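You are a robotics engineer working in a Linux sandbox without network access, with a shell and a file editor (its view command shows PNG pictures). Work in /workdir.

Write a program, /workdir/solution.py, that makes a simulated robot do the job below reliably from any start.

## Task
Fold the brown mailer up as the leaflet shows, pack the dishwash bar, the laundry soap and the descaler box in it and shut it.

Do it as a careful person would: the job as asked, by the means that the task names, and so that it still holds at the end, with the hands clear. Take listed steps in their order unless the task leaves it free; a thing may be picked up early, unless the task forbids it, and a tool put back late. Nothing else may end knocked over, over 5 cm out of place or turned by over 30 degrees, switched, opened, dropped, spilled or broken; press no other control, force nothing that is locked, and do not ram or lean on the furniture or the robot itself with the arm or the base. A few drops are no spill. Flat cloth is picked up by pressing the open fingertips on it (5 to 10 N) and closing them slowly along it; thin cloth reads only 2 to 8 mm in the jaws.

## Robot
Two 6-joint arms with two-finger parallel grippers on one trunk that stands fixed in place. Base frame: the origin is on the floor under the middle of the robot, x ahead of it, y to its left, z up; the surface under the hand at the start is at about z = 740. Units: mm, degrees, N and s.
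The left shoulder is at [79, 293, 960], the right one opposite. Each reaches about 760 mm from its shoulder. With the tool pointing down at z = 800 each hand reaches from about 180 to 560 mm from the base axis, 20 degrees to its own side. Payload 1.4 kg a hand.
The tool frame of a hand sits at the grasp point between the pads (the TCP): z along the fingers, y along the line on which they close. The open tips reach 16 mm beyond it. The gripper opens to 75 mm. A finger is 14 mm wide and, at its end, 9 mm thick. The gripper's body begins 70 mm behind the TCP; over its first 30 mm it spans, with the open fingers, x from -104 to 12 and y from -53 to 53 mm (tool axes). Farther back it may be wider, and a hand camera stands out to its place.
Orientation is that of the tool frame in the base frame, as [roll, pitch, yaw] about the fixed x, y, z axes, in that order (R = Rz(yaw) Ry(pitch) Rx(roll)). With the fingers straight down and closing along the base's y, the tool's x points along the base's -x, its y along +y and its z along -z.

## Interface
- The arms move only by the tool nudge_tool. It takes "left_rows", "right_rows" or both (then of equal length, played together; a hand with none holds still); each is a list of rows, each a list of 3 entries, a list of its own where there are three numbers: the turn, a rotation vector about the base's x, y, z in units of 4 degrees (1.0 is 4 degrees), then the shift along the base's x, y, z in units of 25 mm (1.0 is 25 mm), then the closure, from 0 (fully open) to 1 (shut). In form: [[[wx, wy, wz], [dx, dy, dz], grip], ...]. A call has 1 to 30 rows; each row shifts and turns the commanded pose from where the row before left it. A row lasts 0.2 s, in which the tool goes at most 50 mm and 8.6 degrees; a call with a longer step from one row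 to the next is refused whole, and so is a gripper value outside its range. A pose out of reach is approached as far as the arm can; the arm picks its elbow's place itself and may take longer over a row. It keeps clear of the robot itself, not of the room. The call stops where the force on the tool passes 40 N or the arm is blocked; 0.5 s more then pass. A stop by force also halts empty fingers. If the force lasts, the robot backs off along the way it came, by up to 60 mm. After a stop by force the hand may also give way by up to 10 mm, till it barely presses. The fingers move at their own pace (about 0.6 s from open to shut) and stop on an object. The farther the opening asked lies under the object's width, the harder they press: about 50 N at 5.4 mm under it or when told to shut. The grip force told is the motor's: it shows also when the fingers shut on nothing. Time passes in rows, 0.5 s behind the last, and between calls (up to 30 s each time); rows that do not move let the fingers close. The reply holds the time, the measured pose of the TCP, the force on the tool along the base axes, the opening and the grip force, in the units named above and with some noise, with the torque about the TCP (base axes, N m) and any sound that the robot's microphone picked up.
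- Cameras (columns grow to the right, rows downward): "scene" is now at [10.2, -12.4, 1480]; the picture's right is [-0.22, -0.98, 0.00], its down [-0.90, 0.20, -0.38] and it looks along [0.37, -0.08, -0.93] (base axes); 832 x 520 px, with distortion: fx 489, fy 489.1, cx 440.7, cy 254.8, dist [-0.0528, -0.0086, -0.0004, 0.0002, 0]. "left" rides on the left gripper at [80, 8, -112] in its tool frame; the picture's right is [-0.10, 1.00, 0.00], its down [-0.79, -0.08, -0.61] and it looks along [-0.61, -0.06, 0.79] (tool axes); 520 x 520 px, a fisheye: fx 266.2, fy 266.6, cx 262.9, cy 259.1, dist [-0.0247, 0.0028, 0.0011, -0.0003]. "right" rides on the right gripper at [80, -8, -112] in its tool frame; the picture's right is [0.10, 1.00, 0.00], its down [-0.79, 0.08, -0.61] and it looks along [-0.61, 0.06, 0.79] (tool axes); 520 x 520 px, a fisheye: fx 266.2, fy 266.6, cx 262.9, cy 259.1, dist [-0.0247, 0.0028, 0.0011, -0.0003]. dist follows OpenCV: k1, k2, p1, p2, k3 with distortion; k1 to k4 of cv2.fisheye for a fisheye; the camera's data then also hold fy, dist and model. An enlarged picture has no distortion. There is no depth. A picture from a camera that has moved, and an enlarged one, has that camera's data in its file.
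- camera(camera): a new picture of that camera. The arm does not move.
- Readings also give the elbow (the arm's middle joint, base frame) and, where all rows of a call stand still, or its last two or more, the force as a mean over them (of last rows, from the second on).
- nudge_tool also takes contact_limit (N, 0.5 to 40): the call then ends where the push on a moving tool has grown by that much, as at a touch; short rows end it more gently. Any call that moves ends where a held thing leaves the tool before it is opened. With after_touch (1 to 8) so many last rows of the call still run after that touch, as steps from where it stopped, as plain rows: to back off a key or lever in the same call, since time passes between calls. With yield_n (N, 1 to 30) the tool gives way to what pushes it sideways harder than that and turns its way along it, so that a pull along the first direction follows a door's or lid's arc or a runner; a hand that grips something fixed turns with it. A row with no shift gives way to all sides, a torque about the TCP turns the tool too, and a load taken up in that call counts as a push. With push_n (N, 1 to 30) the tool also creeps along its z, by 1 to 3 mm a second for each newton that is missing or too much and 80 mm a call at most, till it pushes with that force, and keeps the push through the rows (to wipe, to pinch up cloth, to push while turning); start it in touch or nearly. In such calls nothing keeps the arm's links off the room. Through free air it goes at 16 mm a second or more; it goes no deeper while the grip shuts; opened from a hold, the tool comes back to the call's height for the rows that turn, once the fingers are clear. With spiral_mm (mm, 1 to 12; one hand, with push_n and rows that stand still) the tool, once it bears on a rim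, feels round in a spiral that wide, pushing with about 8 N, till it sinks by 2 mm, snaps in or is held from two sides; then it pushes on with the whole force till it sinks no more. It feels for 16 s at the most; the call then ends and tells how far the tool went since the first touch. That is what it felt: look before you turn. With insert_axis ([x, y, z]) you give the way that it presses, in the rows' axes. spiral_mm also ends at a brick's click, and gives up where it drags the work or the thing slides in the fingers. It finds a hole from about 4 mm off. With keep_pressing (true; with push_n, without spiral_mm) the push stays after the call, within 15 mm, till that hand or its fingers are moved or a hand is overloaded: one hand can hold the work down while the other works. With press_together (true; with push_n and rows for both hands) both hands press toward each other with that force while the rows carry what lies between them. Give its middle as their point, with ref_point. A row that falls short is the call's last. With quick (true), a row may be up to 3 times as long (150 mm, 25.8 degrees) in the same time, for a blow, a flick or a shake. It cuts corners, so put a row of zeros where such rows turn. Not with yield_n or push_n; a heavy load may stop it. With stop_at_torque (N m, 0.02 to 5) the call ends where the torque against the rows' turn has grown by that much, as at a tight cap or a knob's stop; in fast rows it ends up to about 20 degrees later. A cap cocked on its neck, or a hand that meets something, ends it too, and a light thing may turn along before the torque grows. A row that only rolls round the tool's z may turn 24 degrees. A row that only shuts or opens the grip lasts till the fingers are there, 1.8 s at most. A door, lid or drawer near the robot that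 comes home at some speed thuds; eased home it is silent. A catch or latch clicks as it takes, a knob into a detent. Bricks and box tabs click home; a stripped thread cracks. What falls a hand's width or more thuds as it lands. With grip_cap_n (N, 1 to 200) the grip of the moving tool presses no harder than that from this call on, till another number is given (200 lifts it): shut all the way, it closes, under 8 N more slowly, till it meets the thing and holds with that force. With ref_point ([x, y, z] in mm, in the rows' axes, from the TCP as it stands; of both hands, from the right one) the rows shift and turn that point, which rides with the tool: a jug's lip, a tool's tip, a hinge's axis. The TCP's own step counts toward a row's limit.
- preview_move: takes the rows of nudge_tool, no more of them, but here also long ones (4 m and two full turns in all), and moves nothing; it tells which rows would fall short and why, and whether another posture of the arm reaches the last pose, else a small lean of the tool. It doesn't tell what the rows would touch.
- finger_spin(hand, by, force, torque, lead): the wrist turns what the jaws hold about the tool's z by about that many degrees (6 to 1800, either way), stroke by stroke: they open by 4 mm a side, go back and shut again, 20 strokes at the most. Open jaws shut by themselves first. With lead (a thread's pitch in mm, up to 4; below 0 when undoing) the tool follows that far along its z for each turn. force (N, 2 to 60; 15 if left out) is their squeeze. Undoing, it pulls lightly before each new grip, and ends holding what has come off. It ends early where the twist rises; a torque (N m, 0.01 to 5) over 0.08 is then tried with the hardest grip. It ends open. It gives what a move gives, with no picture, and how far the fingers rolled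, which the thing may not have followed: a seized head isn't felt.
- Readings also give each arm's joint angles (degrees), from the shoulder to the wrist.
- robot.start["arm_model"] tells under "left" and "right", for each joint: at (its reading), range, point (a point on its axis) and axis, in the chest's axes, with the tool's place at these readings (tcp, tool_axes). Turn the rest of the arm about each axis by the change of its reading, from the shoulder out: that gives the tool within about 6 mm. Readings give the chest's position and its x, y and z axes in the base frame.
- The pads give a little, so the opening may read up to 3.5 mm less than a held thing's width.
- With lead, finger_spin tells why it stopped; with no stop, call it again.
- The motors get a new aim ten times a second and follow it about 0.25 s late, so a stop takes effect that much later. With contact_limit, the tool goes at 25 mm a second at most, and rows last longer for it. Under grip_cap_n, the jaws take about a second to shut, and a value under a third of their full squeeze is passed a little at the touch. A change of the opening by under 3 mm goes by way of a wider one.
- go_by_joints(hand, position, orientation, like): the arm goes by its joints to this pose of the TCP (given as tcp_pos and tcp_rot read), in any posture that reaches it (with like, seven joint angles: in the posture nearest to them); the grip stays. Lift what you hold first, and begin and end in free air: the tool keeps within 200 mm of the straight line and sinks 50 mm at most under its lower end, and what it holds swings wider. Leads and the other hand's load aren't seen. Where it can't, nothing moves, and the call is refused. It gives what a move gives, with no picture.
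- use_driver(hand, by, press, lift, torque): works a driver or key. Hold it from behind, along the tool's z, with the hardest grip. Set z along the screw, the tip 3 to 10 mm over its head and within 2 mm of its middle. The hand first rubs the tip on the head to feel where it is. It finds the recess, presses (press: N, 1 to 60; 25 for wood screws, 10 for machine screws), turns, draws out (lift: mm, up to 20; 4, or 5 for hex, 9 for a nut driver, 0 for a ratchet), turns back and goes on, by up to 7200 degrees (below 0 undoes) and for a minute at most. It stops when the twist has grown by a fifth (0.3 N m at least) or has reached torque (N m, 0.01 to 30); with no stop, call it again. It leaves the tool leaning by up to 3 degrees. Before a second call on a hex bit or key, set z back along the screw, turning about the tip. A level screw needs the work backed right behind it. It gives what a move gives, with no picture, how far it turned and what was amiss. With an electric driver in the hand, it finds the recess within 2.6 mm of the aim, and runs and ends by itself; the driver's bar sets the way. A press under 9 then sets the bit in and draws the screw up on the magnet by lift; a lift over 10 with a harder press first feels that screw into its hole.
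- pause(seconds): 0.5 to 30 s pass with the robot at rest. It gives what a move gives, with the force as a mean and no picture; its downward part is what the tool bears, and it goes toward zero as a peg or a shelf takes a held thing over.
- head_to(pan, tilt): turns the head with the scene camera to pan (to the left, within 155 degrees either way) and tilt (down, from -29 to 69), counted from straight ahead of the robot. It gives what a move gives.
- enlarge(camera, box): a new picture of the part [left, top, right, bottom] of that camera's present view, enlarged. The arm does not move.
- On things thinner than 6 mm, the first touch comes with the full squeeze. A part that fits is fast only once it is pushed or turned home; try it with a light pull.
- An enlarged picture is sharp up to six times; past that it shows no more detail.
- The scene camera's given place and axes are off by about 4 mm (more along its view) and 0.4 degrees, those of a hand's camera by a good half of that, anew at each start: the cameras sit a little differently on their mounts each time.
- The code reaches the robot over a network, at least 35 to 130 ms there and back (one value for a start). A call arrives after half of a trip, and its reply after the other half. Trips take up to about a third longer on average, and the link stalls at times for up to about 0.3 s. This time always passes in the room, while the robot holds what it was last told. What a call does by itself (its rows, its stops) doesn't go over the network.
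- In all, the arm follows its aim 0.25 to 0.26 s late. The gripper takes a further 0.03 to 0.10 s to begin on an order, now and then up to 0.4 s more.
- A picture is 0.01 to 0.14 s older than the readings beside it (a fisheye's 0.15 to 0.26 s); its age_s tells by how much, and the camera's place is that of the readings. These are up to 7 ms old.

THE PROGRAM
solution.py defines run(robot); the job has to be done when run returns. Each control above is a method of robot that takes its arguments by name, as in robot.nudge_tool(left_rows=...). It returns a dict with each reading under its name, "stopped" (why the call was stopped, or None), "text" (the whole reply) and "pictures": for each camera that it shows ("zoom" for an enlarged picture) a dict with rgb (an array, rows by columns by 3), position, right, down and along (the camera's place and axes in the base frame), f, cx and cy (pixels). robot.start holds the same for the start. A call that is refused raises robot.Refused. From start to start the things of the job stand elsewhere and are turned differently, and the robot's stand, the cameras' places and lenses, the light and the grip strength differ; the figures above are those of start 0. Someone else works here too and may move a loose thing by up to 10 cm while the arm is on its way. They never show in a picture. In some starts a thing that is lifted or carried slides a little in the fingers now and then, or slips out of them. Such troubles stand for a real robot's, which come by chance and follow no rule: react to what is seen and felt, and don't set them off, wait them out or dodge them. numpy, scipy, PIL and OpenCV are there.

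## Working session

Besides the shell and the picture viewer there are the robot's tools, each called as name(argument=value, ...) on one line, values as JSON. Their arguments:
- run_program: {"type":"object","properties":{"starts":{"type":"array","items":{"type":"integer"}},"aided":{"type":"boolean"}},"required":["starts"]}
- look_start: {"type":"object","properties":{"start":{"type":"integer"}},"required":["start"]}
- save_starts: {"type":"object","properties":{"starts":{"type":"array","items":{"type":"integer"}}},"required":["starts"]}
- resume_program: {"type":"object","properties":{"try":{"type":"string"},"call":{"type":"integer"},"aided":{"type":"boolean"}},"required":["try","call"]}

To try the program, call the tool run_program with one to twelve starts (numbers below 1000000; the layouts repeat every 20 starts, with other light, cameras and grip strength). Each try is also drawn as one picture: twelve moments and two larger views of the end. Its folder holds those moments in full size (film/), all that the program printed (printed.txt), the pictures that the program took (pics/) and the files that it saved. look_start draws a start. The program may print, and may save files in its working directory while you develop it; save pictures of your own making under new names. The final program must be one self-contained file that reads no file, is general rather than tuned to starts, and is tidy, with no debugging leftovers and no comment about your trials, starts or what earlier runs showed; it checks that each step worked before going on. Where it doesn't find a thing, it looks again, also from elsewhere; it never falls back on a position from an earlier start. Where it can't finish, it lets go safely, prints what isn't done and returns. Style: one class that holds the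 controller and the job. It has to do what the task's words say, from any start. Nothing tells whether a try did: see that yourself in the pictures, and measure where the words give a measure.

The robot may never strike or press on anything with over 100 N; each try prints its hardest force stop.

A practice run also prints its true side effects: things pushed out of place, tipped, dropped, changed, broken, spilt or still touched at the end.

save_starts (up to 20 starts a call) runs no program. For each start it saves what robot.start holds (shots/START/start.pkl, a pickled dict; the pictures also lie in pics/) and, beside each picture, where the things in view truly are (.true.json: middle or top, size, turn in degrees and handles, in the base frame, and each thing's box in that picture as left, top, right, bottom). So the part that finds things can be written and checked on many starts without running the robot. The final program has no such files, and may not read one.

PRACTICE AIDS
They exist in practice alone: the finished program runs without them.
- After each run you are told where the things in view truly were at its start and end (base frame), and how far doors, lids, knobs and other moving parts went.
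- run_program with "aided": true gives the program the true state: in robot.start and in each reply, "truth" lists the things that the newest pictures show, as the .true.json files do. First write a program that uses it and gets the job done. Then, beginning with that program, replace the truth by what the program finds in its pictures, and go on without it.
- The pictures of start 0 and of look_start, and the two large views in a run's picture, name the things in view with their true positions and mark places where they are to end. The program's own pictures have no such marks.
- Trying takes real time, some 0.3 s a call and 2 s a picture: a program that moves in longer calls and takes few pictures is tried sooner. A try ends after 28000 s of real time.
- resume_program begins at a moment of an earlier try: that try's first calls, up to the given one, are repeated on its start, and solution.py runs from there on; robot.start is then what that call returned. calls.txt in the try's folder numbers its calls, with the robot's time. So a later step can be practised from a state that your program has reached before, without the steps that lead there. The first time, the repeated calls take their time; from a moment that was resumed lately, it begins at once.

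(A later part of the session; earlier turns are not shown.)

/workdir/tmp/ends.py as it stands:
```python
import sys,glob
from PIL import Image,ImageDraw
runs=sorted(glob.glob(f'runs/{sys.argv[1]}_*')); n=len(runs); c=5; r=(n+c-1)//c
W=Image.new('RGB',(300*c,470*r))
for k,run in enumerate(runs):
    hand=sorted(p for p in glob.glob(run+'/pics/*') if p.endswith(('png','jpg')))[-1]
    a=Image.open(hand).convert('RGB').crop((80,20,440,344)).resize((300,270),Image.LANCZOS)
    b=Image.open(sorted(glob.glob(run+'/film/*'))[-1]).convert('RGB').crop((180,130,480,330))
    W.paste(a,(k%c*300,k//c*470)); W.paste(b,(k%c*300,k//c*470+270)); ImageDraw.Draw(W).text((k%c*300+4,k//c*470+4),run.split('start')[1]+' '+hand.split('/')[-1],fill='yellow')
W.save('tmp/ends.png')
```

```bash
cd /workdir && python3 tmp/ends.py 135 && ls runs/135_start125/pics | grep png | tail -24 | tr '\n' ' '; python3 - <<'EOF'
import glob,re
# picture sequence per try: extra pictures reveal repeated steps
for run in sorted(glob.glob('runs/13[45]_*')):
    C=[l.split()[3] for l in open(run+'/calls.txt') if len(l.split())>3]
    P=[p.split('/')[-1][4] for p in sorted(glob.glob(run+'/pics/*.png'))]
    print(run[-3:],len(C),''.join(P))
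EOF
```

```text
448_zoom.png 450_scene.png 452_left.png 461_left.png 470_scene.png 472_left.png 482_left.png 491_scene.png 493_left.png 502_left.png 511_scene.png 513_scene.png 516_scene.png 517_zoom.png 519_left.png 524_right.png 535_scene.png 536_zoom.png 538_left.png 544_right.png 563_right.png 566_left.png 597_right.png 599_right.png 110 554 lrsssrzrrrlzlllrrlrszrlszlrrszrrrlrszrlszrlszrlszlrszlrszlszlrszszszrszrlszszsllslllsllsszlrszlrrlrr
111 563 lrsssrzrrrlzlllrrlrszrlszlrrszrrrlrszrlszrlszrlszlrszlrszlszlrszszrszrlszszsllsllsllsszszlrszlrrlrrlrr
112 589 lrsssrzrrrlzlllrrrrrrlrszrlszlrrszrrrlrszrlszrlszrlszlrszlrszlszlrszszszszrszszrlszszssssllsllsllsszszlrszszlrrlrr
113 541 lrsssrzrrrlzlllrrlrszrlszlrrszrrrlrszrlszrlszrlszlrszlrszlszlrszszrszrlszszsllsllsllsszlrszlrrlrr
114 543 lrsssrzrrrlzlllrrlrszrlszlrrszrrrlrszrlszrlszrlszlrszlrszlszlrszszrszrlszszsllsllsllsszlrszlrrlrr
115 559 lrsssrzrrrlzllllrszrlszrlszlrrszrrrlrszrlszrlszrlszlrszlrszlszlrszszrszrlszszsllsllsllsszlrszlrrlrr
116 594 lrsssrzrrrlzlllrrsrszrrrrlrszrlszlrrszrrrlrszrlszrrrlszrlszlrszlrszlszlrszszrszrlszszsllsllsllsszlrszlrrlrr
117 562 lrsssrzrrrlzlllrrlrszrlszlrrszrrrlrszrlszrlszrlszlrszlrszlszlrszszrszrlszszsllsllslllsszlrszlrrlrr
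118 546 lrsssrzrrrlzlllrrlrszrlszlrrszrrrlrszrlszrlszrlszlrszlrszlszlrszszrszrlszszsllsllsllsszlrszlrrlrr
119 560 lrsssrzrrrlzlllrrrrlrszrlszlrrszrrrlrszrlszrlszrlszlrszlrszlszlrszszrszrlszszsllsllslllsszlrszlrrlrr
120 544 lrsssrzrrrlzlllrrlrszrlszlrrszrrrlrszrlszrlszrlszlrszlrszlszlrszszrszrlszszsllsllsllsszlrszlrrlrr
121 576 lrsssrzrrrlzlllrrrrlrszrlszlrrszrrrlrszrlszrlszrlszlrszlrszlszlrszszrszrlszszsllsllllsllsszlrszlrrlrr
122 578 lrsssrzrrrlzlllrrrrlrszrlszlrrszrrrlrszrlszrlszrlszlrszlrszlszlrszszrszrlszszsllsllsllsllsszlrszlrrlrr
123 564 lrsssrzrrrlzlllrrlrszrlszlrrszrrrlrszrlszrlszrlszlrszlrszlszlrszszrszrlszszsllsllslszsllsszlrszlrrlrr
124 577 lrsssrzrrrlzlllrrrrlrszrrrlszlrrszrrrlrszrlszrlszrlszlrszlrszlszlrszszrszrlszszsllsllsllsszlrszlrrlrr
125 557 lrsssrzrrrlzlllrrrrlrszrlszlrrszrrrlrszrlszrlszrlszlrszlrszlszlrszszrszrlszszsllsllsllssszlrszlrrlrr
126 592 lrsssrzrrrlzlllrrrrrrlrszrlszlrrszrrrlrszrlszrlszrlszlrszlrszlszlrszszrszrlszszsllsllllsllsllsszlrszlrrlrr
127 564 lrsssrzrrrlzlllrrrrlrszrlszlrrszrrrlrszrlszrlszrlszlrszlrszlszlrszszrszrlszszsllsllsllsszlrszlrrlrr
128 557 lrsssrzrrrlzlllrrrrlrszrlszlrrszrrrlrszrlszrlszrlszlrszlrszlszlrszszrszrlszszsllsllsllsszlrszlrrlrr
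129 560 lrsssrzrrrlzlllrrlrszrrrlszlrrszrrrlrszrlszrlszrlszlrszlrszlszlrszszrszrlszszsllsllsllsszlrszlrrlrr
```

View /workdir/tmp/ends.png

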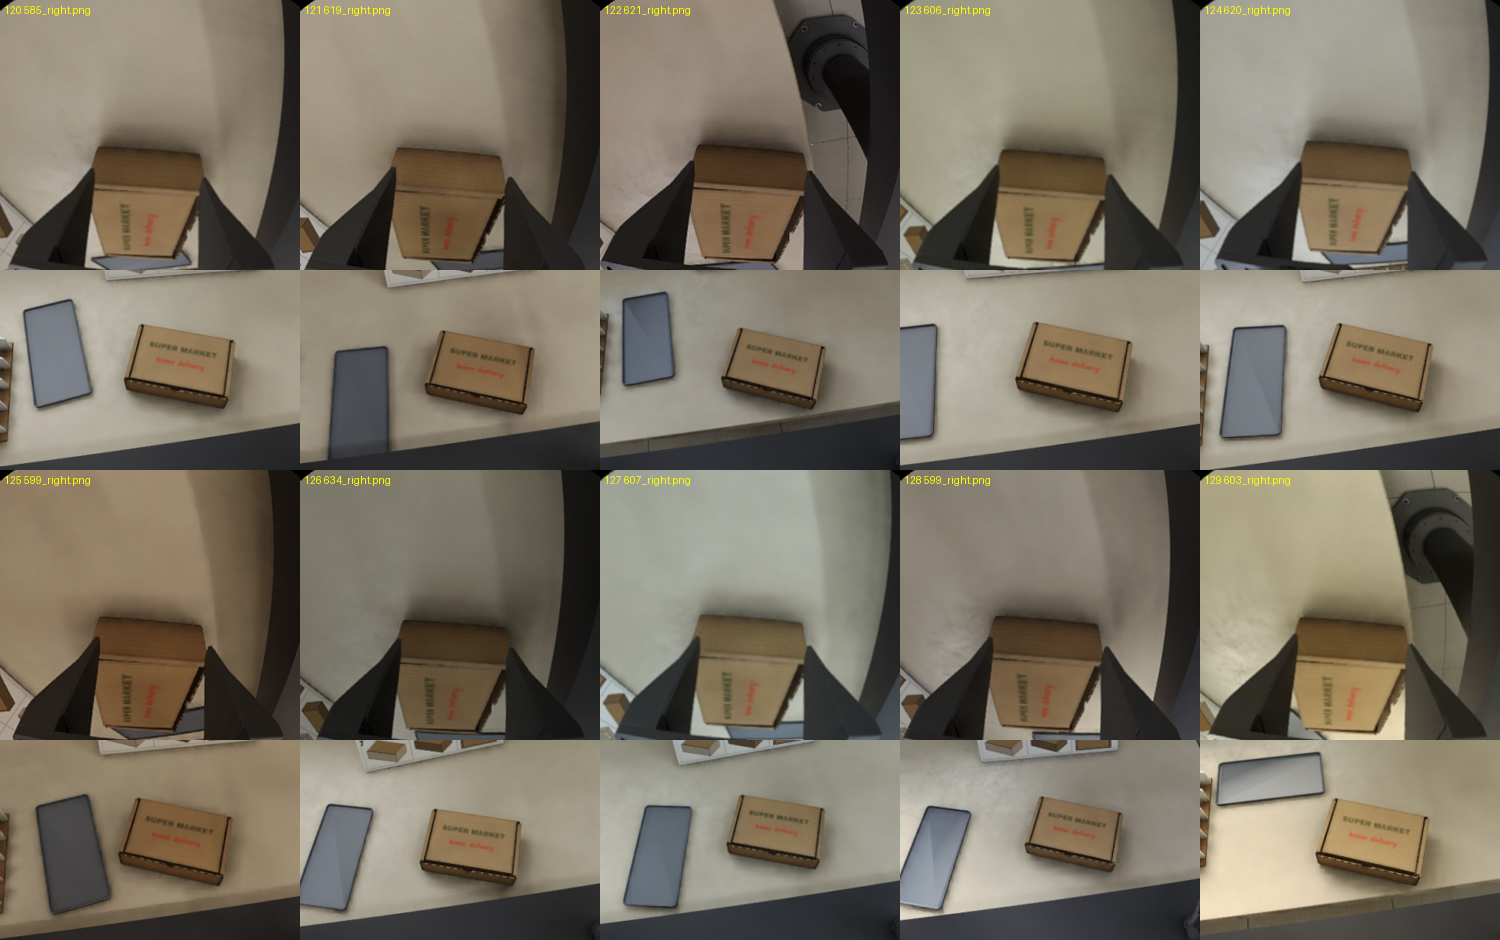

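```bash
cd /workdir && cat > tmp/pk.py <<'EOF'
import sys,glob
from PIL import Image,ImageDraw
rows=[]
for s in sys.argv[2:]:
    run=glob.glob(f'runs/{sys.argv[1]}_start{s}')[0]
    P=sorted(glob.glob(run+'/pics/*.png')); seq=''.join(p.split('/')[-1][4] for p in P)
    a=seq.index('zsll')+1; b=seq.rindex('szlrszl')
    rows.append((s,[p for p in P[a:b] if 'scene' in p]))
c=max(len(r[1]) for r in rows); W=Image.new('RGB',(280*c,200*len(rows)))
for j,(s,ps) in enumerate(rows):
    for k,p in enumerate(ps):
        W.paste(Image.open(p).convert('RGB').crop((110,120,600,470)).resize((280,200),Image.LANCZOS),(280*k,200*j)); ImageDraw.Draw(W).text((280*k+3,200*j+3),s+' '+p.split('/')[-1][:3],fill='red')
W.save('tmp/pk.png')
EOF
python3 tmp/pk.py 135 122 123 125 126
```

```text
(no output)
```

View /workdir/tmp/pk.png

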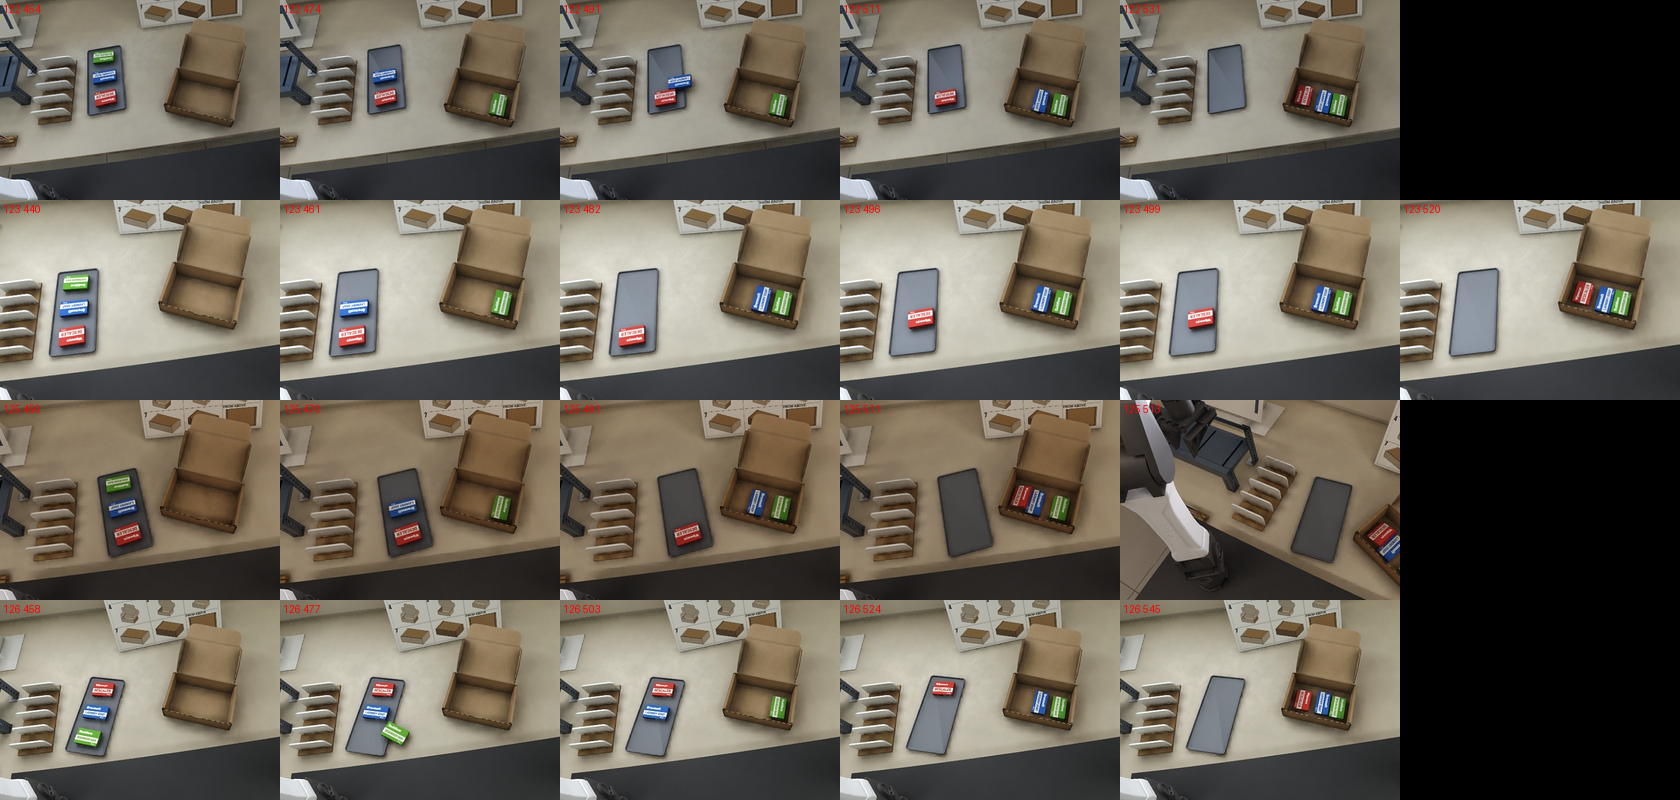

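```bash
cd /workdir && ls runs/135_start123/pics | grep png | awk -F_ '$1>=480 && $1<=522' | tr '\n' ' '; sed -n 440,470p runs/135_start123/calls.txt | tr '\n' ';'; python3 - <<'EOF'
import glob,json
from PIL import Image,ImageDraw
P=[p for p in sorted(glob.glob('runs/135_start123/pics/*.png')) if 482<=int(p.split('/')[-1][:3])<=503]
W=Image.new('RGB',(400*len(P[:4]),400))
L=[p for p in P if 'left' in p][:4]
for k,p in enumerate(L):
    W.paste(Image.open(p).convert('RGB').resize((400,400)),(400*k,0)); ImageDraw.Draw(W).text((400*k+3,3),p.split('/')[-1],fill='yellow')
W.crop((0,0,400*len(L),400)).save('tmp/m.png')
print(); print(open(L[0][:-4]+'.json').read()[:400] if glob.glob(L[0][:-4]+'.json') else 'no json')
EOF
```

```text
482_scene.png 484_left.png 496_scene.png 497_zoom.png 499_scene.png 501_left.png 510_left.png 520_scene.png 522_scene.png 440 676.1 s camera;441 680.6 s nudge_tool;442 680.8 s camera;443 682.5 s nudge_tool;444 683.5 s nudge_tool;445 684.4 s nudge_tool;446 685.2 s nudge_tool;447 686.0 s nudge_tool;448 687.3 s nudge_tool;449 688.4 s nudge_tool;450 691.6 s nudge_tool;451 693.0 s nudge_tool;452 694.5 s nudge_tool;453 695.9 s nudge_tool;454 696.0 s camera;455 696.2 s enlarge;456 698.0 s nudge_tool;457 698.1 s camera;458 702.7 s nudge_tool;459 702.9 s camera;460 704.3 s nudge_tool;461 705.4 s nudge_tool;462 706.2 s nudge_tool;463 707.0 s nudge_tool;464 708.7 s nudge_tool;465 709.9 s nudge_tool;466 710.9 s nudge_tool;467 715.0 s nudge_tool;468 715.1 s camera;469 716.3 s nudge_tool;470 717.5 s nudge_tool;
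{"position": [291.5, 165.1, 895.3], "right": [-0.9984, 0.039, 0.0415], "down": [0.0566, 0.5943, 0.8022], "along": [0.0066, 0.8033, -0.5956], "f": 266.2, "cx": 262.9, "cy": 259.1, "fy": 266.6, "dist": [-0.0247, 0.0028, 0.0011, -0.0003], "model": "fisheye", "age_s": 0.18}
```

View /workdir/tmp/m.png

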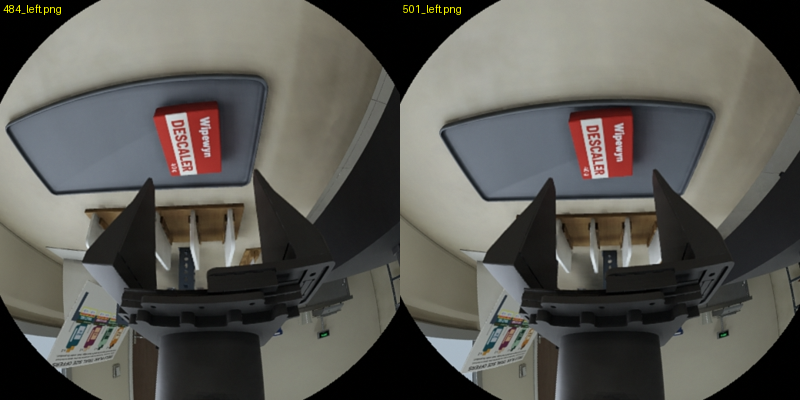

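run_program(starts=[2001,3004,4005,5009,6010,7012,8015,9016,10019,11006])

```text
start 2001: the program ran to its end; ended at 888 s after 564 calls; force stops 0; side effects: none; picture: runs/136_start2001/film.png
truly, at the start (base frame, mm): brown mailer middle [221.0, -178.0, 741.0], turned -94.0 degrees; dishwash bar middle [232.0, 182.0, 752.0], turned -95.0 degrees; brown mailer inside top [225.0, -179.0, 743.0], turned -94.0 degrees; laundry soap middle [317.0, 180.0, 752.0], turned -91.0 degrees; descaler box middle [402.0, 177.0, 752.0], turned -88.0 degrees; brown mailer left back ear middle [326.0, -50.0, 741.0], turned to 0.0 degrees (shut 90.0, open 0.0); picking tray middle [317.0, 180.0, 745.0], turned -91.0 degrees; brown mailer back wall middle [319.0, -185.0, 741.0], turned to -0.0 degrees (shut 90.0, open 0.0); brown mailer left outer wall middle [230.0, -39.0, 741.0], turned to 0.0 degrees (shut 90.0, open 0.0); brown mailer left lid wing middle [425.0, -71.0, 741.0], turned to 0.0 degrees (shut 90.0, open 0.0); brown mailer lid middle [415.0, -191.0, 741.0], turned to -0.0 degrees (shut 90.0, open 0.0); brown mailer left wall top middle [233.0, -4.0, 741.0], turned to 0.0 degrees (shut 90.0, open 0.0); brown mailer left inner wall middle [235.0, 30.0, 741.0], turned to 0.0 degrees (shut 90.0, open 0.0); shelf divider middle [360.0, 397.0, 775.0], turned 0.0 degrees; shelf divider middle [410.0, 397.0, 775.0], turned 0.0 degrees; shelf divider middle [310.0, 397.0, 775.0], turned 0.0 degrees
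truly, at the end (base frame, mm): brown mailer middle [342.0, -95.0, 741.0], turned -113.0 degrees; dishwash bar middle [317.0, -151.0, 751.0], turned -22.0 degrees; brown mailer inside top [345.0, -97.0, 743.0], turned -113.0 degrees; laundry soap middle [336.0, -104.0, 751.0], turned -22.0 degrees; descaler box middle [363.0, -41.0, 751.0], turned -22.0 degrees; shelf divider middle [260.0, 397.0, 775.0], turned 0.0 degrees; shelf divider middle [310.0, 397.0, 775.0], turned 0.0 degrees; bath cleaner card middle [196.0, 574.0, 778.0], turned -90.0 degrees; shelf divider middle [360.0, 397.0, 775.0], turned 0.0 degrees; shelf divider middle [410.0, 397.0, 775.0], turned 0.0 degrees; divider holder middle [360.0, 397.0, 750.0], turned -90.0 degrees; shelf divider middle [460.0, 397.0, 775.0], turned 0.0 degrees; brown mailer right wall top middle [300.0, -192.0, 804.0], turned to 91.9 degrees (shut 90.0, open 0.0); brown mailer right outer wall middle [299.0, -195.0, 773.0], turned to 89.6 degrees (shut 90.0, open 0.0); brown mailer right inner wall middle [302.0, -189.0, 773.0], turned to 87.5 degrees (shut 90.0, open 0.0); brown mailer right lid wing middle [306.0, -185.0, 779.0], turned to 91.9 degrees (shut 90.0, open 0.0)
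truly, parts that move: brown mailer left back ear turns from 90 (shut) to 0 (open) degrees: 0 at the start, -20.6 to 151.5 on the way, 89.6 at the end; brown mailer back wall turns from 90 (shut) to 0 (open) degrees: -0 at the start, -0.1 to 145.4 on the way, 88.3 at the end; brown mailer left outer wall turns from 90 (shut) to 0 (open) degrees: 0 at the start, 0 to 90.4 on the way, 89.6 at the end; brown mailer left lid wing turns from 90 (shut) to 0 (open) degrees: 0 at the start, 0 to 172 on the way, 94.4 at the end; brown mailer lid turns from 90 (shut) to 0 (open) degrees: -0 at the start, -122.6 to 93.7 on the way, 93.7 at the end; brown mailer left wall top turns from 90 (shut) to 0 (open) degrees: 0 at the start, 0 to 99.4 on the way, 92 at the end; brown mailer left inner wall turns from 90 (shut) to 0 (open) degrees: 0 at the start, 0 to 111.8 on the way, 87.3 at the end; brown mailer right inner wall turns from 90 (shut) to 0 (open) degrees: 0 at the start, -0.1 to 110.9 on the way, 87.5 at the end
The mailer is folded, packed and shut.

start 3004: the program ran to its end; ended at 882 s after 578 calls; force stops 1, the hardest at 40 N; side effects: none; picture: runs/136_start3004/film.png
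truly, at the start (base frame, mm): brown mailer middle [285.0, -275.0, 741.0], turned -74.0 degrees; dishwash bar middle [292.0, 187.0, 752.0], turned -98.0 degrees; brown mailer inside top [288.0, -273.0, 743.0], turned -74.0 degrees; laundry soap middle [377.0, 180.0, 752.0], turned -95.0 degrees; descaler box middle [462.0, 173.0, 752.0], turned -91.0 degrees; brown mailer back wall middle [379.0, -248.0, 741.0], turned to -0.0 degrees (shut 90.0, open 0.0); shelf divider middle [260.0, 347.0, 775.0], turned 0.0 degrees; shelf divider middle [310.0, 347.0, 775.0], turned 0.0 degrees; shelf divider middle [360.0, 347.0, 775.0], turned 0.0 degrees; brown mailer left back ear middle [341.0, -118.0, 741.0], turned to 0.0 degrees (shut 90.0, open 0.0); bath cleaner card middle [196.0, 524.0, 778.0], turned -90.0 degrees; brown mailer left outer wall middle [246.0, -140.0, 741.0], turned to 0.0 degrees (shut 90.0, open 0.0); brown mailer lid middle [472.0, -221.0, 741.0], turned to 0.0 degrees (shut 90.0, open 0.0); shelf divider middle [410.0, 347.0, 775.0], turned 0.0 degrees; brown mailer left wall top middle [237.0, -106.0, 741.0], turned to 0.0 degrees (shut 90.0, open 0.0); divider holder middle [360.0, 347.0, 750.0], turned -90.0 degrees
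truly, at the end (base frame, mm): brown mailer middle [346.0, -90.0, 741.0], turned -109.0 degrees; dishwash bar middle [325.0, -145.0, 751.0], turned -19.0 degrees; brown mailer inside top [349.0, -92.0, 743.0], turned -109.0 degrees; laundry soap middle [340.0, -91.0, 751.0], turned 161.0 degrees; descaler box middle [366.0, -34.0, 751.0], turned -19.0 degrees; bath cleaner card middle [196.0, 524.0, 778.0], turned -90.0 degrees; shelf divider middle [260.0, 347.0, 775.0], turned 0.0 degrees; shelf divider middle [310.0, 347.0, 775.0], turned 0.0 degrees; shelf divider middle [360.0, 347.0, 775.0], turned 0.0 degrees; shelf divider middle [410.0, 347.0, 775.0], turned 0.0 degrees; divider holder middle [360.0, 347.0, 750.0], turned -90.0 degrees; shelf divider middle [460.0, 347.0, 775.0], turned 0.0 degrees; card holder middle [195.0, 692.0, 750.0], turned -90.0 degrees; brown mailer right wall top middle [311.0, -189.0, 804.0], turned to 91.0 degrees (shut 90.0, open 0.0); brown mailer right outer wall middle [309.0, -193.0, 773.0], turned to 89.5 degrees (shut 90.0, open 0.0); brown mailer right lid wing middle [317.0, -183.0, 779.0], turned to 90.1 degrees (shut 90.0, open 0.0)
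truly, parts that move: brown mailer back wall turns from 90 (shut) to 0 (open) degrees: -0 at the start, -0 to 152.1 on the way, 87.1 at the end; brown mailer left back ear turns from 90 (shut) to 0 (open) degrees: 0 at the start, -40.7 to 154.2 on the way, 89.6 at the end; brown mailer left outer wall turns from 90 (shut) to 0 (open) degrees: 0 at the start, 0 to 90.4 on the way, 89.5 at the end; brown mailer lid turns from 90 (shut) to 0 (open) degrees: 0 at the start, -128.8 to 94.9 on the way, 94.9 at the end; brown mailer left wall top turns from 90 (shut) to 0 (open) degrees: 0 at the start, 0 to 99.2 on the way, 92.3 at the end; brown mailer right front ear turns from 90 (shut) to 0 (open) degrees: -0 at the start, -23.3 to 154.5 on the way, 89.6 at the end; brown mailer right wall top turns from 90 (shut) to 0 (open) degrees: 0 at the start, 0 to 99.3 on the way, 91 at the end; brown mailer right inner wall turns from 90 (shut) to 0 (open) degrees: 0 at the start, 0 to 111.2 on the way, 88.4 at the end
The mailer is folded, packed and shut.

start 4005: the program ran to its end; ended at 824 s after 556 calls; force stops 0; side effects: none; picture: runs/136_start4005/film.png
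truly, at the start (base frame, mm): brown mailer middle [302.0, -256.0, 741.0], turned -55.0 degrees; dishwash bar middle [449.0, 157.0, 752.0], turned 95.0 degrees; brown mailer inside top [305.0, -253.0, 743.0], turned -55.0 degrees; laundry soap middle [365.0, 145.0, 752.0], turned 98.0 degrees; descaler box middle [281.0, 133.0, 752.0], turned 102.0 degrees; brown mailer left back ear middle [304.0, -90.0, 741.0], turned to 0.0 degrees (shut 90.0, open 0.0); picking tray middle [365.0, 145.0, 745.0], turned 98.0 degrees; brown mailer left inner wall middle [182.0, -84.0, 741.0], turned to 0.0 degrees (shut 90.0, open 0.0); brown mailer left lid wing middle [394.0, -45.0, 741.0], turned to 0.0 degrees (shut 90.0, open 0.0); brown mailer left wall top middle [202.0, -112.0, 741.0], turned to 0.0 degrees (shut 90.0, open 0.0); brown mailer left outer wall middle [222.0, -141.0, 741.0], turned to 0.0 degrees (shut 90.0, open 0.0); brown mailer back wall middle [382.0, -199.0, 741.0], turned to -0.0 degrees (shut 90.0, open 0.0); brown mailer left front ear middle [145.0, -200.0, 741.0], turned to -0.0 degrees (shut 90.0, open 0.0); brown mailer lid middle [462.0, -145.0, 741.0], turned to 0.0 degrees (shut 90.0, open 0.0); brown mailer front wall middle [222.0, -311.0, 741.0], turned to 0.0 degrees (shut 90.0, open 0.0); brown mailer right back ear middle [458.0, -311.0, 741.0], turned to 0.0 degrees (shut 90.0, open 0.0)
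truly, at the end (base frame, mm): brown mailer middle [331.0, -82.0, 741.0], turned -111.0 degrees; dishwash bar middle [311.0, -137.0, 751.0], turned 159.0 degrees; brown mailer inside top [335.0, -84.0, 743.0], turned -111.0 degrees; laundry soap middle [332.0, -82.0, 751.0], turned 160.0 degrees; descaler box middle [351.0, -26.0, 751.0], turned 159.0 degrees; bath cleaner card middle [196.0, 524.0, 778.0], turned -90.0 degrees; shelf divider middle [260.0, 347.0, 775.0], turned 0.0 degrees; shelf divider middle [310.0, 347.0, 775.0], turned 0.0 degrees; shelf divider middle [360.0, 347.0, 775.0], turned 0.0 degrees; shelf divider middle [410.0, 347.0, 775.0], turned 0.0 degrees; divider holder middle [360.0, 347.0, 750.0], turned -90.0 degrees; shelf divider middle [460.0, 347.0, 775.0], turned 0.0 degrees; card holder middle [195.0, 692.0, 750.0], turned -90.0 degrees; brown mailer right wall top middle [294.0, -181.0, 805.0], turned to 90.3 degrees (shut 90.0, open 0.0); brown mailer right outer wall middle [293.0, -184.0, 773.0], turned to 89.5 degrees (shut 90.0, open 0.0); brown mailer right lid wing middle [302.0, -175.0, 778.0], turned to 89.6 degrees (shut 90.0, open 0.0)
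truly, parts that move: brown mailer left back ear turns from 90 (shut) to 0 (open) degrees: 0 at the start, -19.6 to 161.8 on the way, 89.5 at the end; brown mailer left inner wall turns from 90 (shut) to 0 (open) degrees: 0 at the start, 0 to 112 on the way, 86.9 at the end; brown mailer left lid wing turns from 90 (shut) to 0 (open) degrees: 0 at the start, 0 to 172 on the way, 92.5 at the end; brown mailer left wall top turns from 90 (shut) to 0 (open) degrees: 0 at the start, 0 to 99.2 on the way, 92.4 at the end; brown mailer left outer wall turns from 90 (shut) to 0 (open) degrees: 0 at the start, 0 to 90.4 on the way, 89.5 at the end; brown mailer back wall turns from 90 (shut) to 0 (open) degrees: -0 at the start, -0.1 to 145.1 on the way, 85.2 at the end; brown mailer left front ear turns from 90 (shut) to 0 (open) degrees: -0 at the start, -32.9 to 156.3 on the way, 89.6 at the end; brown mailer lid turns from 90 (shut) to 0 (open) degrees: 0 at the start, -122.8 to 96.9 on the way, 96.9 at the end
The mailer is folded, packed and shut.

start 5009: the program ran to its end; ended at 165 s after 119 calls; force stops 1, the hardest at 180 N; side effects: pressed on the robot itself with the arm or base; picture: runs/136_start5009/film.png
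truly, at the start (base frame, mm): brown mailer middle [383.0, -268.0, 741.0], turned -71.0 degrees; dishwash bar middle [559.0, 227.0, 752.0], turned 176.0 degrees; brown mailer inside top [387.0, -267.0, 743.0], turned -71.0 degrees; laundry soap middle [558.0, 142.0, 752.0], turned 180.0 degrees; descaler box middle [558.0, 57.0, 752.0], turned -177.0 degrees; bath cleaner card middle [296.0, 524.0, 778.0], turned -90.0 degrees; shelf divider middle [360.0, 347.0, 775.0], turned 0.0 degrees; shelf divider middle [410.0, 347.0, 775.0], turned 0.0 degrees; brown mailer left outer wall middle [337.0, -136.0, 741.0], turned to 0.0 degrees (shut 90.0, open 0.0); brown mailer left front ear middle [247.0, -173.0, 741.0], turned to -0.0 degrees (shut 90.0, open 0.0); brown mailer left wall top middle [326.0, -103.0, 741.0], turned to 0.0 degrees (shut 90.0, open 0.0); brown mailer left inner wall middle [314.0, -71.0, 741.0], turned to 0.0 degrees (shut 90.0, open 0.0); floor wash card middle [296.0, 636.0, 778.0], turned -90.0 degrees; shelf divider middle [460.0, 347.0, 775.0], turned 0.0 degrees; brown mailer front wall middle [291.0, -300.0, 741.0], turned to 0.0 degrees (shut 90.0, open 0.0); brown mailer left back ear middle [430.0, -109.0, 741.0], turned to 0.0 degrees (shut 90.0, open 0.0)
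truly, at the end (base frame, mm): brown mailer middle [337.0, -228.0, 741.0], turned -69.0 degrees; dishwash bar middle [559.0, 227.0, 752.0], turned 176.0 degrees; brown mailer inside top [340.0, -227.0, 743.0], turned -69.0 degrees; laundry soap middle [558.0, 142.0, 752.0], turned 180.0 degrees; descaler box middle [558.0, 57.0, 752.0], turned -177.0 degrees; brown mailer right lid wing middle [554.0, -247.0, 765.0], turned to 95.7 degrees (shut 90.0, open 0.0); brown mailer right back ear middle [475.0, -320.0, 742.0], turned to 0.1 degrees (shut 90.0, open 0.0); brown mailer back wall middle [429.0, -193.0, 741.0], turned to -0.0 degrees (shut 90.0, open 0.0); brown mailer left outer wall middle [287.0, -97.0, 742.0], turned to 0.0 degrees (shut 90.0, open 0.0); brown mailer front wall middle [245.0, -263.0, 742.0], turned to 0.1 degrees (shut 90.0, open 0.0); brown mailer lid middle [519.0, -159.0, 741.0], turned to 0.0 degrees (shut 90.0, open 0.0); brown mailer left back ear middle [380.0, -68.0, 742.0], turned to 0.1 degrees (shut 90.0, open 0.0); brown mailer left wall top middle [275.0, -64.0, 742.0], turned to 0.0 degrees (shut 90.0, open 0.0); brown mailer left front ear middle [199.0, -136.0, 742.0], turned to 0.0 degrees (shut 90.0, open 0.0); brown mailer tuck flap middle [605.0, -127.0, 742.0], turned to 0.1 degrees (shut 90.0, open 0.0); brown mailer right outer wall middle [386.0, -359.0, 742.0], turned to 0.1 degrees (shut 90.0, open 0.0)
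truly, parts that move: brown mailer left outer wall turns from 90 (shut) to 0 (open) degrees: 0 at the start, 0 to 0 on the way, 0 at the end; brown mailer left front ear turns from 90 (shut) to 0 (open) degrees: -0 at the start, -0 to -0 on the way, 0 at the end; brown mailer left wall top turns from 90 (shut) to 0 (open) degrees: 0 at the start, 0 to 0 on the way, 0 at the end; brown mailer left inner wall turns from 90 (shut) to 0 (open) degrees: 0 at the start, 0 to 0 on the way, -0 at the end; brown mailer front wall turns from 90 (shut) to 0 (open) degrees: 0 at the start, 0 to 0.1 on the way, 0.1 at the end; brown mailer left back ear turns from 90 (shut) to 0 (open) degrees: 0 at the start, -0.1 to 0.1 on the way, 0.1 at the end; brown mailer right front ear turns from 90 (shut) to 0 (open) degrees: -0 at the start, -0 to -0 on the way, 0 at the end; brown mailer right outer wall turns from 90 (shut) to 0 (open) degrees: 0 at the start, 0 to 0.2 on the way, 0.1 at the end
Stopped because the left hand was stopped on its way. Not done: fold up the back wall, start the front wall, fold up the front wall, fold in the left front ear, fold in the left back ear, fold in the right front ear, fold in the right back ear, fold up the right wall, roll and lock the right wall, fold up the left wall, roll and lock the left wall, pack the products, raise the lid, fold the tuck, shut the lid.

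start 6010: the program ran to its end; ended at 844 s after 547 calls; force stops 0; side effects: none; picture: runs/136_start6010/film.png
truly, at the start (base frame, mm): brown mailer middle [306.0, -153.0, 741.0], turned -72.0 degrees; dishwash bar middle [605.0, 286.0, 752.0], turned 83.0 degrees; brown mailer inside top [310.0, -152.0, 743.0], turned -72.0 degrees; laundry soap middle [520.0, 291.0, 752.0], turned 87.0 degrees; descaler box middle [435.0, 296.0, 752.0], turned 90.0 degrees; brown mailer back wall middle [400.0, -124.0, 741.0], turned to -0.0 degrees (shut 90.0, open 0.0); brown mailer left outer wall middle [264.0, -20.0, 741.0], turned to 0.0 degrees (shut 90.0, open 0.0); brown mailer left back ear middle [358.0, 4.0, 741.0], turned to 0.0 degrees (shut 90.0, open 0.0); shelf divider middle [310.0, 447.0, 775.0], turned 0.0 degrees; brown mailer left wall top middle [253.0, 13.0, 741.0], turned to 0.0 degrees (shut 90.0, open 0.0); brown mailer left inner wall middle [243.0, 46.0, 741.0], turned to 0.0 degrees (shut 90.0, open 0.0); shelf divider middle [360.0, 447.0, 775.0], turned 0.0 degrees; brown mailer front wall middle [213.0, -183.0, 741.0], turned to 0.0 degrees (shut 90.0, open 0.0); bath cleaner card middle [246.0, 624.0, 778.0], turned -90.0 degrees; brown mailer left front ear middle [173.0, -54.0, 741.0], turned to -0.0 degrees (shut 90.0, open 0.0); brown mailer left lid wing middle [457.0, 21.0, 741.0], turned to 0.0 degrees (shut 90.0, open 0.0)
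truly, at the end (base frame, mm): brown mailer middle [350.0, -86.0, 741.0], turned -112.0 degrees; dishwash bar middle [325.0, -140.0, 751.0], turned -22.0 degrees; brown mailer inside top [354.0, -87.0, 743.0], turned -112.0 degrees; laundry soap middle [351.0, -96.0, 751.0], turned -21.0 degrees; descaler box middle [372.0, -31.0, 751.0], turned -21.0 degrees; shelf divider middle [310.0, 447.0, 775.0], turned 0.0 degrees; shelf divider middle [360.0, 447.0, 775.0], turned 0.0 degrees; shelf divider middle [410.0, 447.0, 775.0], turned 0.0 degrees; bath cleaner card middle [246.0, 624.0, 778.0], turned -90.0 degrees; divider holder middle [410.0, 447.0, 750.0], turned -90.0 degrees; shelf divider middle [460.0, 447.0, 775.0], turned 0.0 degrees; shelf divider middle [510.0, 447.0, 775.0], turned 0.0 degrees; brown mailer right wall top middle [310.0, -183.0, 804.0], turned to 90.7 degrees (shut 90.0, open 0.0); brown mailer right outer wall middle [309.0, -186.0, 773.0], turned to 89.5 degrees (shut 90.0, open 0.0); brown mailer right inner wall middle [311.0, -180.0, 773.0], turned to 88.7 degrees (shut 90.0, open 0.0); brown mailer right lid wing middle [318.0, -176.0, 779.0], turned to 93.8 degrees (shut 90.0, open 0.0)
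truly, parts that move: brown mailer back wall turns from 90 (shut) to 0 (open) degrees: -0 at the start, -0.1 to 144.8 on the way, 86.8 at the end; brown mailer left outer wall turns from 90 (shut) to 0 (open) degrees: 0 at the start, 0 to 90.4 on the way, 89.5 at the end; brown mailer left back ear turns from 90 (shut) to 0 (open) degrees: 0 at the start, -19.1 to 156.3 on the way, 89.6 at the end; brown mailer left wall top turns from 90 (shut) to 0 (open) degrees: 0 at the start, 0 to 99.4 on the way, 92.4 at the end; brown mailer left inner wall turns from 90 (shut) to 0 (open) degrees: 0 at the start, 0 to 111 on the way, 86.9 at the end; brown mailer front wall turns from 90 (shut) to 0 (open) degrees: 0 at the start, 0 to 147.2 on the way, 86.6 at the end; brown mailer left front ear turns from 90 (shut) to 0 (open) degrees: -0 at the start, -28.5 to 153.8 on the way, 89.6 at the end; brown mailer left lid wing turns from 90 (shut) to 0 (open) degrees: 0 at the start, 0 to 172 on the way, 93.1 at the end
The mailer is folded, packed and shut.

start 7012: the program ran to its end; ended at 850 s after 570 calls; force stops 2, the hardest at 40 N; side effects: none; picture: runs/136_start7012/film.png
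truly, at the start (base frame, mm): brown mailer middle [376.0, -54.0, 741.0], turned -97.0 degrees; dishwash bar middle [590.0, 147.0, 752.0], turned 8.0 degrees; brown mailer inside top [380.0, -55.0, 743.0], turned -97.0 degrees; laundry soap middle [572.0, 230.0, 752.0], turned 12.0 degrees; descaler box middle [555.0, 313.0, 752.0], turned 15.0 degrees; brown mailer front wall middle [279.0, -42.0, 741.0], turned to 0.0 degrees (shut 90.0, open 0.0); brown mailer right front ear middle [263.0, -175.0, 741.0], turned to -0.0 degrees (shut 90.0, open 0.0); brown mailer right outer wall middle [358.0, -193.0, 741.0], turned to 0.0 degrees (shut 90.0, open 0.0); brown mailer left inner wall middle [403.0, 153.0, 741.0], turned to 0.0 degrees (shut 90.0, open 0.0); brown mailer left wall top middle [399.0, 119.0, 741.0], turned to 0.0 degrees (shut 90.0, open 0.0); brown mailer right wall top middle [354.0, -228.0, 741.0], turned to 0.0 degrees (shut 90.0, open 0.0); brown mailer left front ear middle [298.0, 92.0, 741.0], turned to -0.0 degrees (shut 90.0, open 0.0); brown mailer left outer wall middle [394.0, 85.0, 741.0], turned to 0.0 degrees (shut 90.0, open 0.0); brown mailer back wall middle [474.0, -67.0, 741.0], turned to -0.0 degrees (shut 90.0, open 0.0); brown mailer right inner wall middle [350.0, -262.0, 741.0], turned to 0.0 degrees (shut 90.0, open 0.0); brown mailer right back ear middle [455.0, -200.0, 741.0], turned to 0.0 degrees (shut 90.0, open 0.0)
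truly, at the end (base frame, mm): brown mailer middle [318.0, -111.0, 741.0], turned -118.0 degrees; dishwash bar middle [287.0, -165.0, 751.0], turned -27.0 degrees; brown mailer inside top [322.0, -113.0, 743.0], turned -118.0 degrees; laundry soap middle [310.0, -119.0, 751.0], turned -27.0 degrees; descaler box middle [345.0, -56.0, 751.0], turned -27.0 degrees; shelf divider middle [360.0, 447.0, 775.0], turned 0.0 degrees; bath cleaner card middle [296.0, 624.0, 778.0], turned -90.0 degrees; shelf divider middle [410.0, 447.0, 775.0], turned 0.0 degrees; shelf divider middle [460.0, 447.0, 775.0], turned 0.0 degrees; divider holder middle [460.0, 447.0, 750.0], turned -90.0 degrees; shelf divider middle [510.0, 447.0, 775.0], turned 0.0 degrees; floor wash card middle [296.0, 736.0, 778.0], turned -90.0 degrees; brown mailer right wall top middle [269.0, -205.0, 805.0], turned to 84.1 degrees (shut 90.0, open 0.0); brown mailer right outer wall middle [268.0, -207.0, 773.0], turned to 89.6 degrees (shut 90.0, open 0.0); brown mailer right inner wall middle [271.0, -201.0, 774.0], turned to 95.2 degrees (shut 90.0, open 0.0); brown mailer right lid wing middle [277.0, -198.0, 779.0], turned to 93.0 degrees (shut 90.0, open 0.0)
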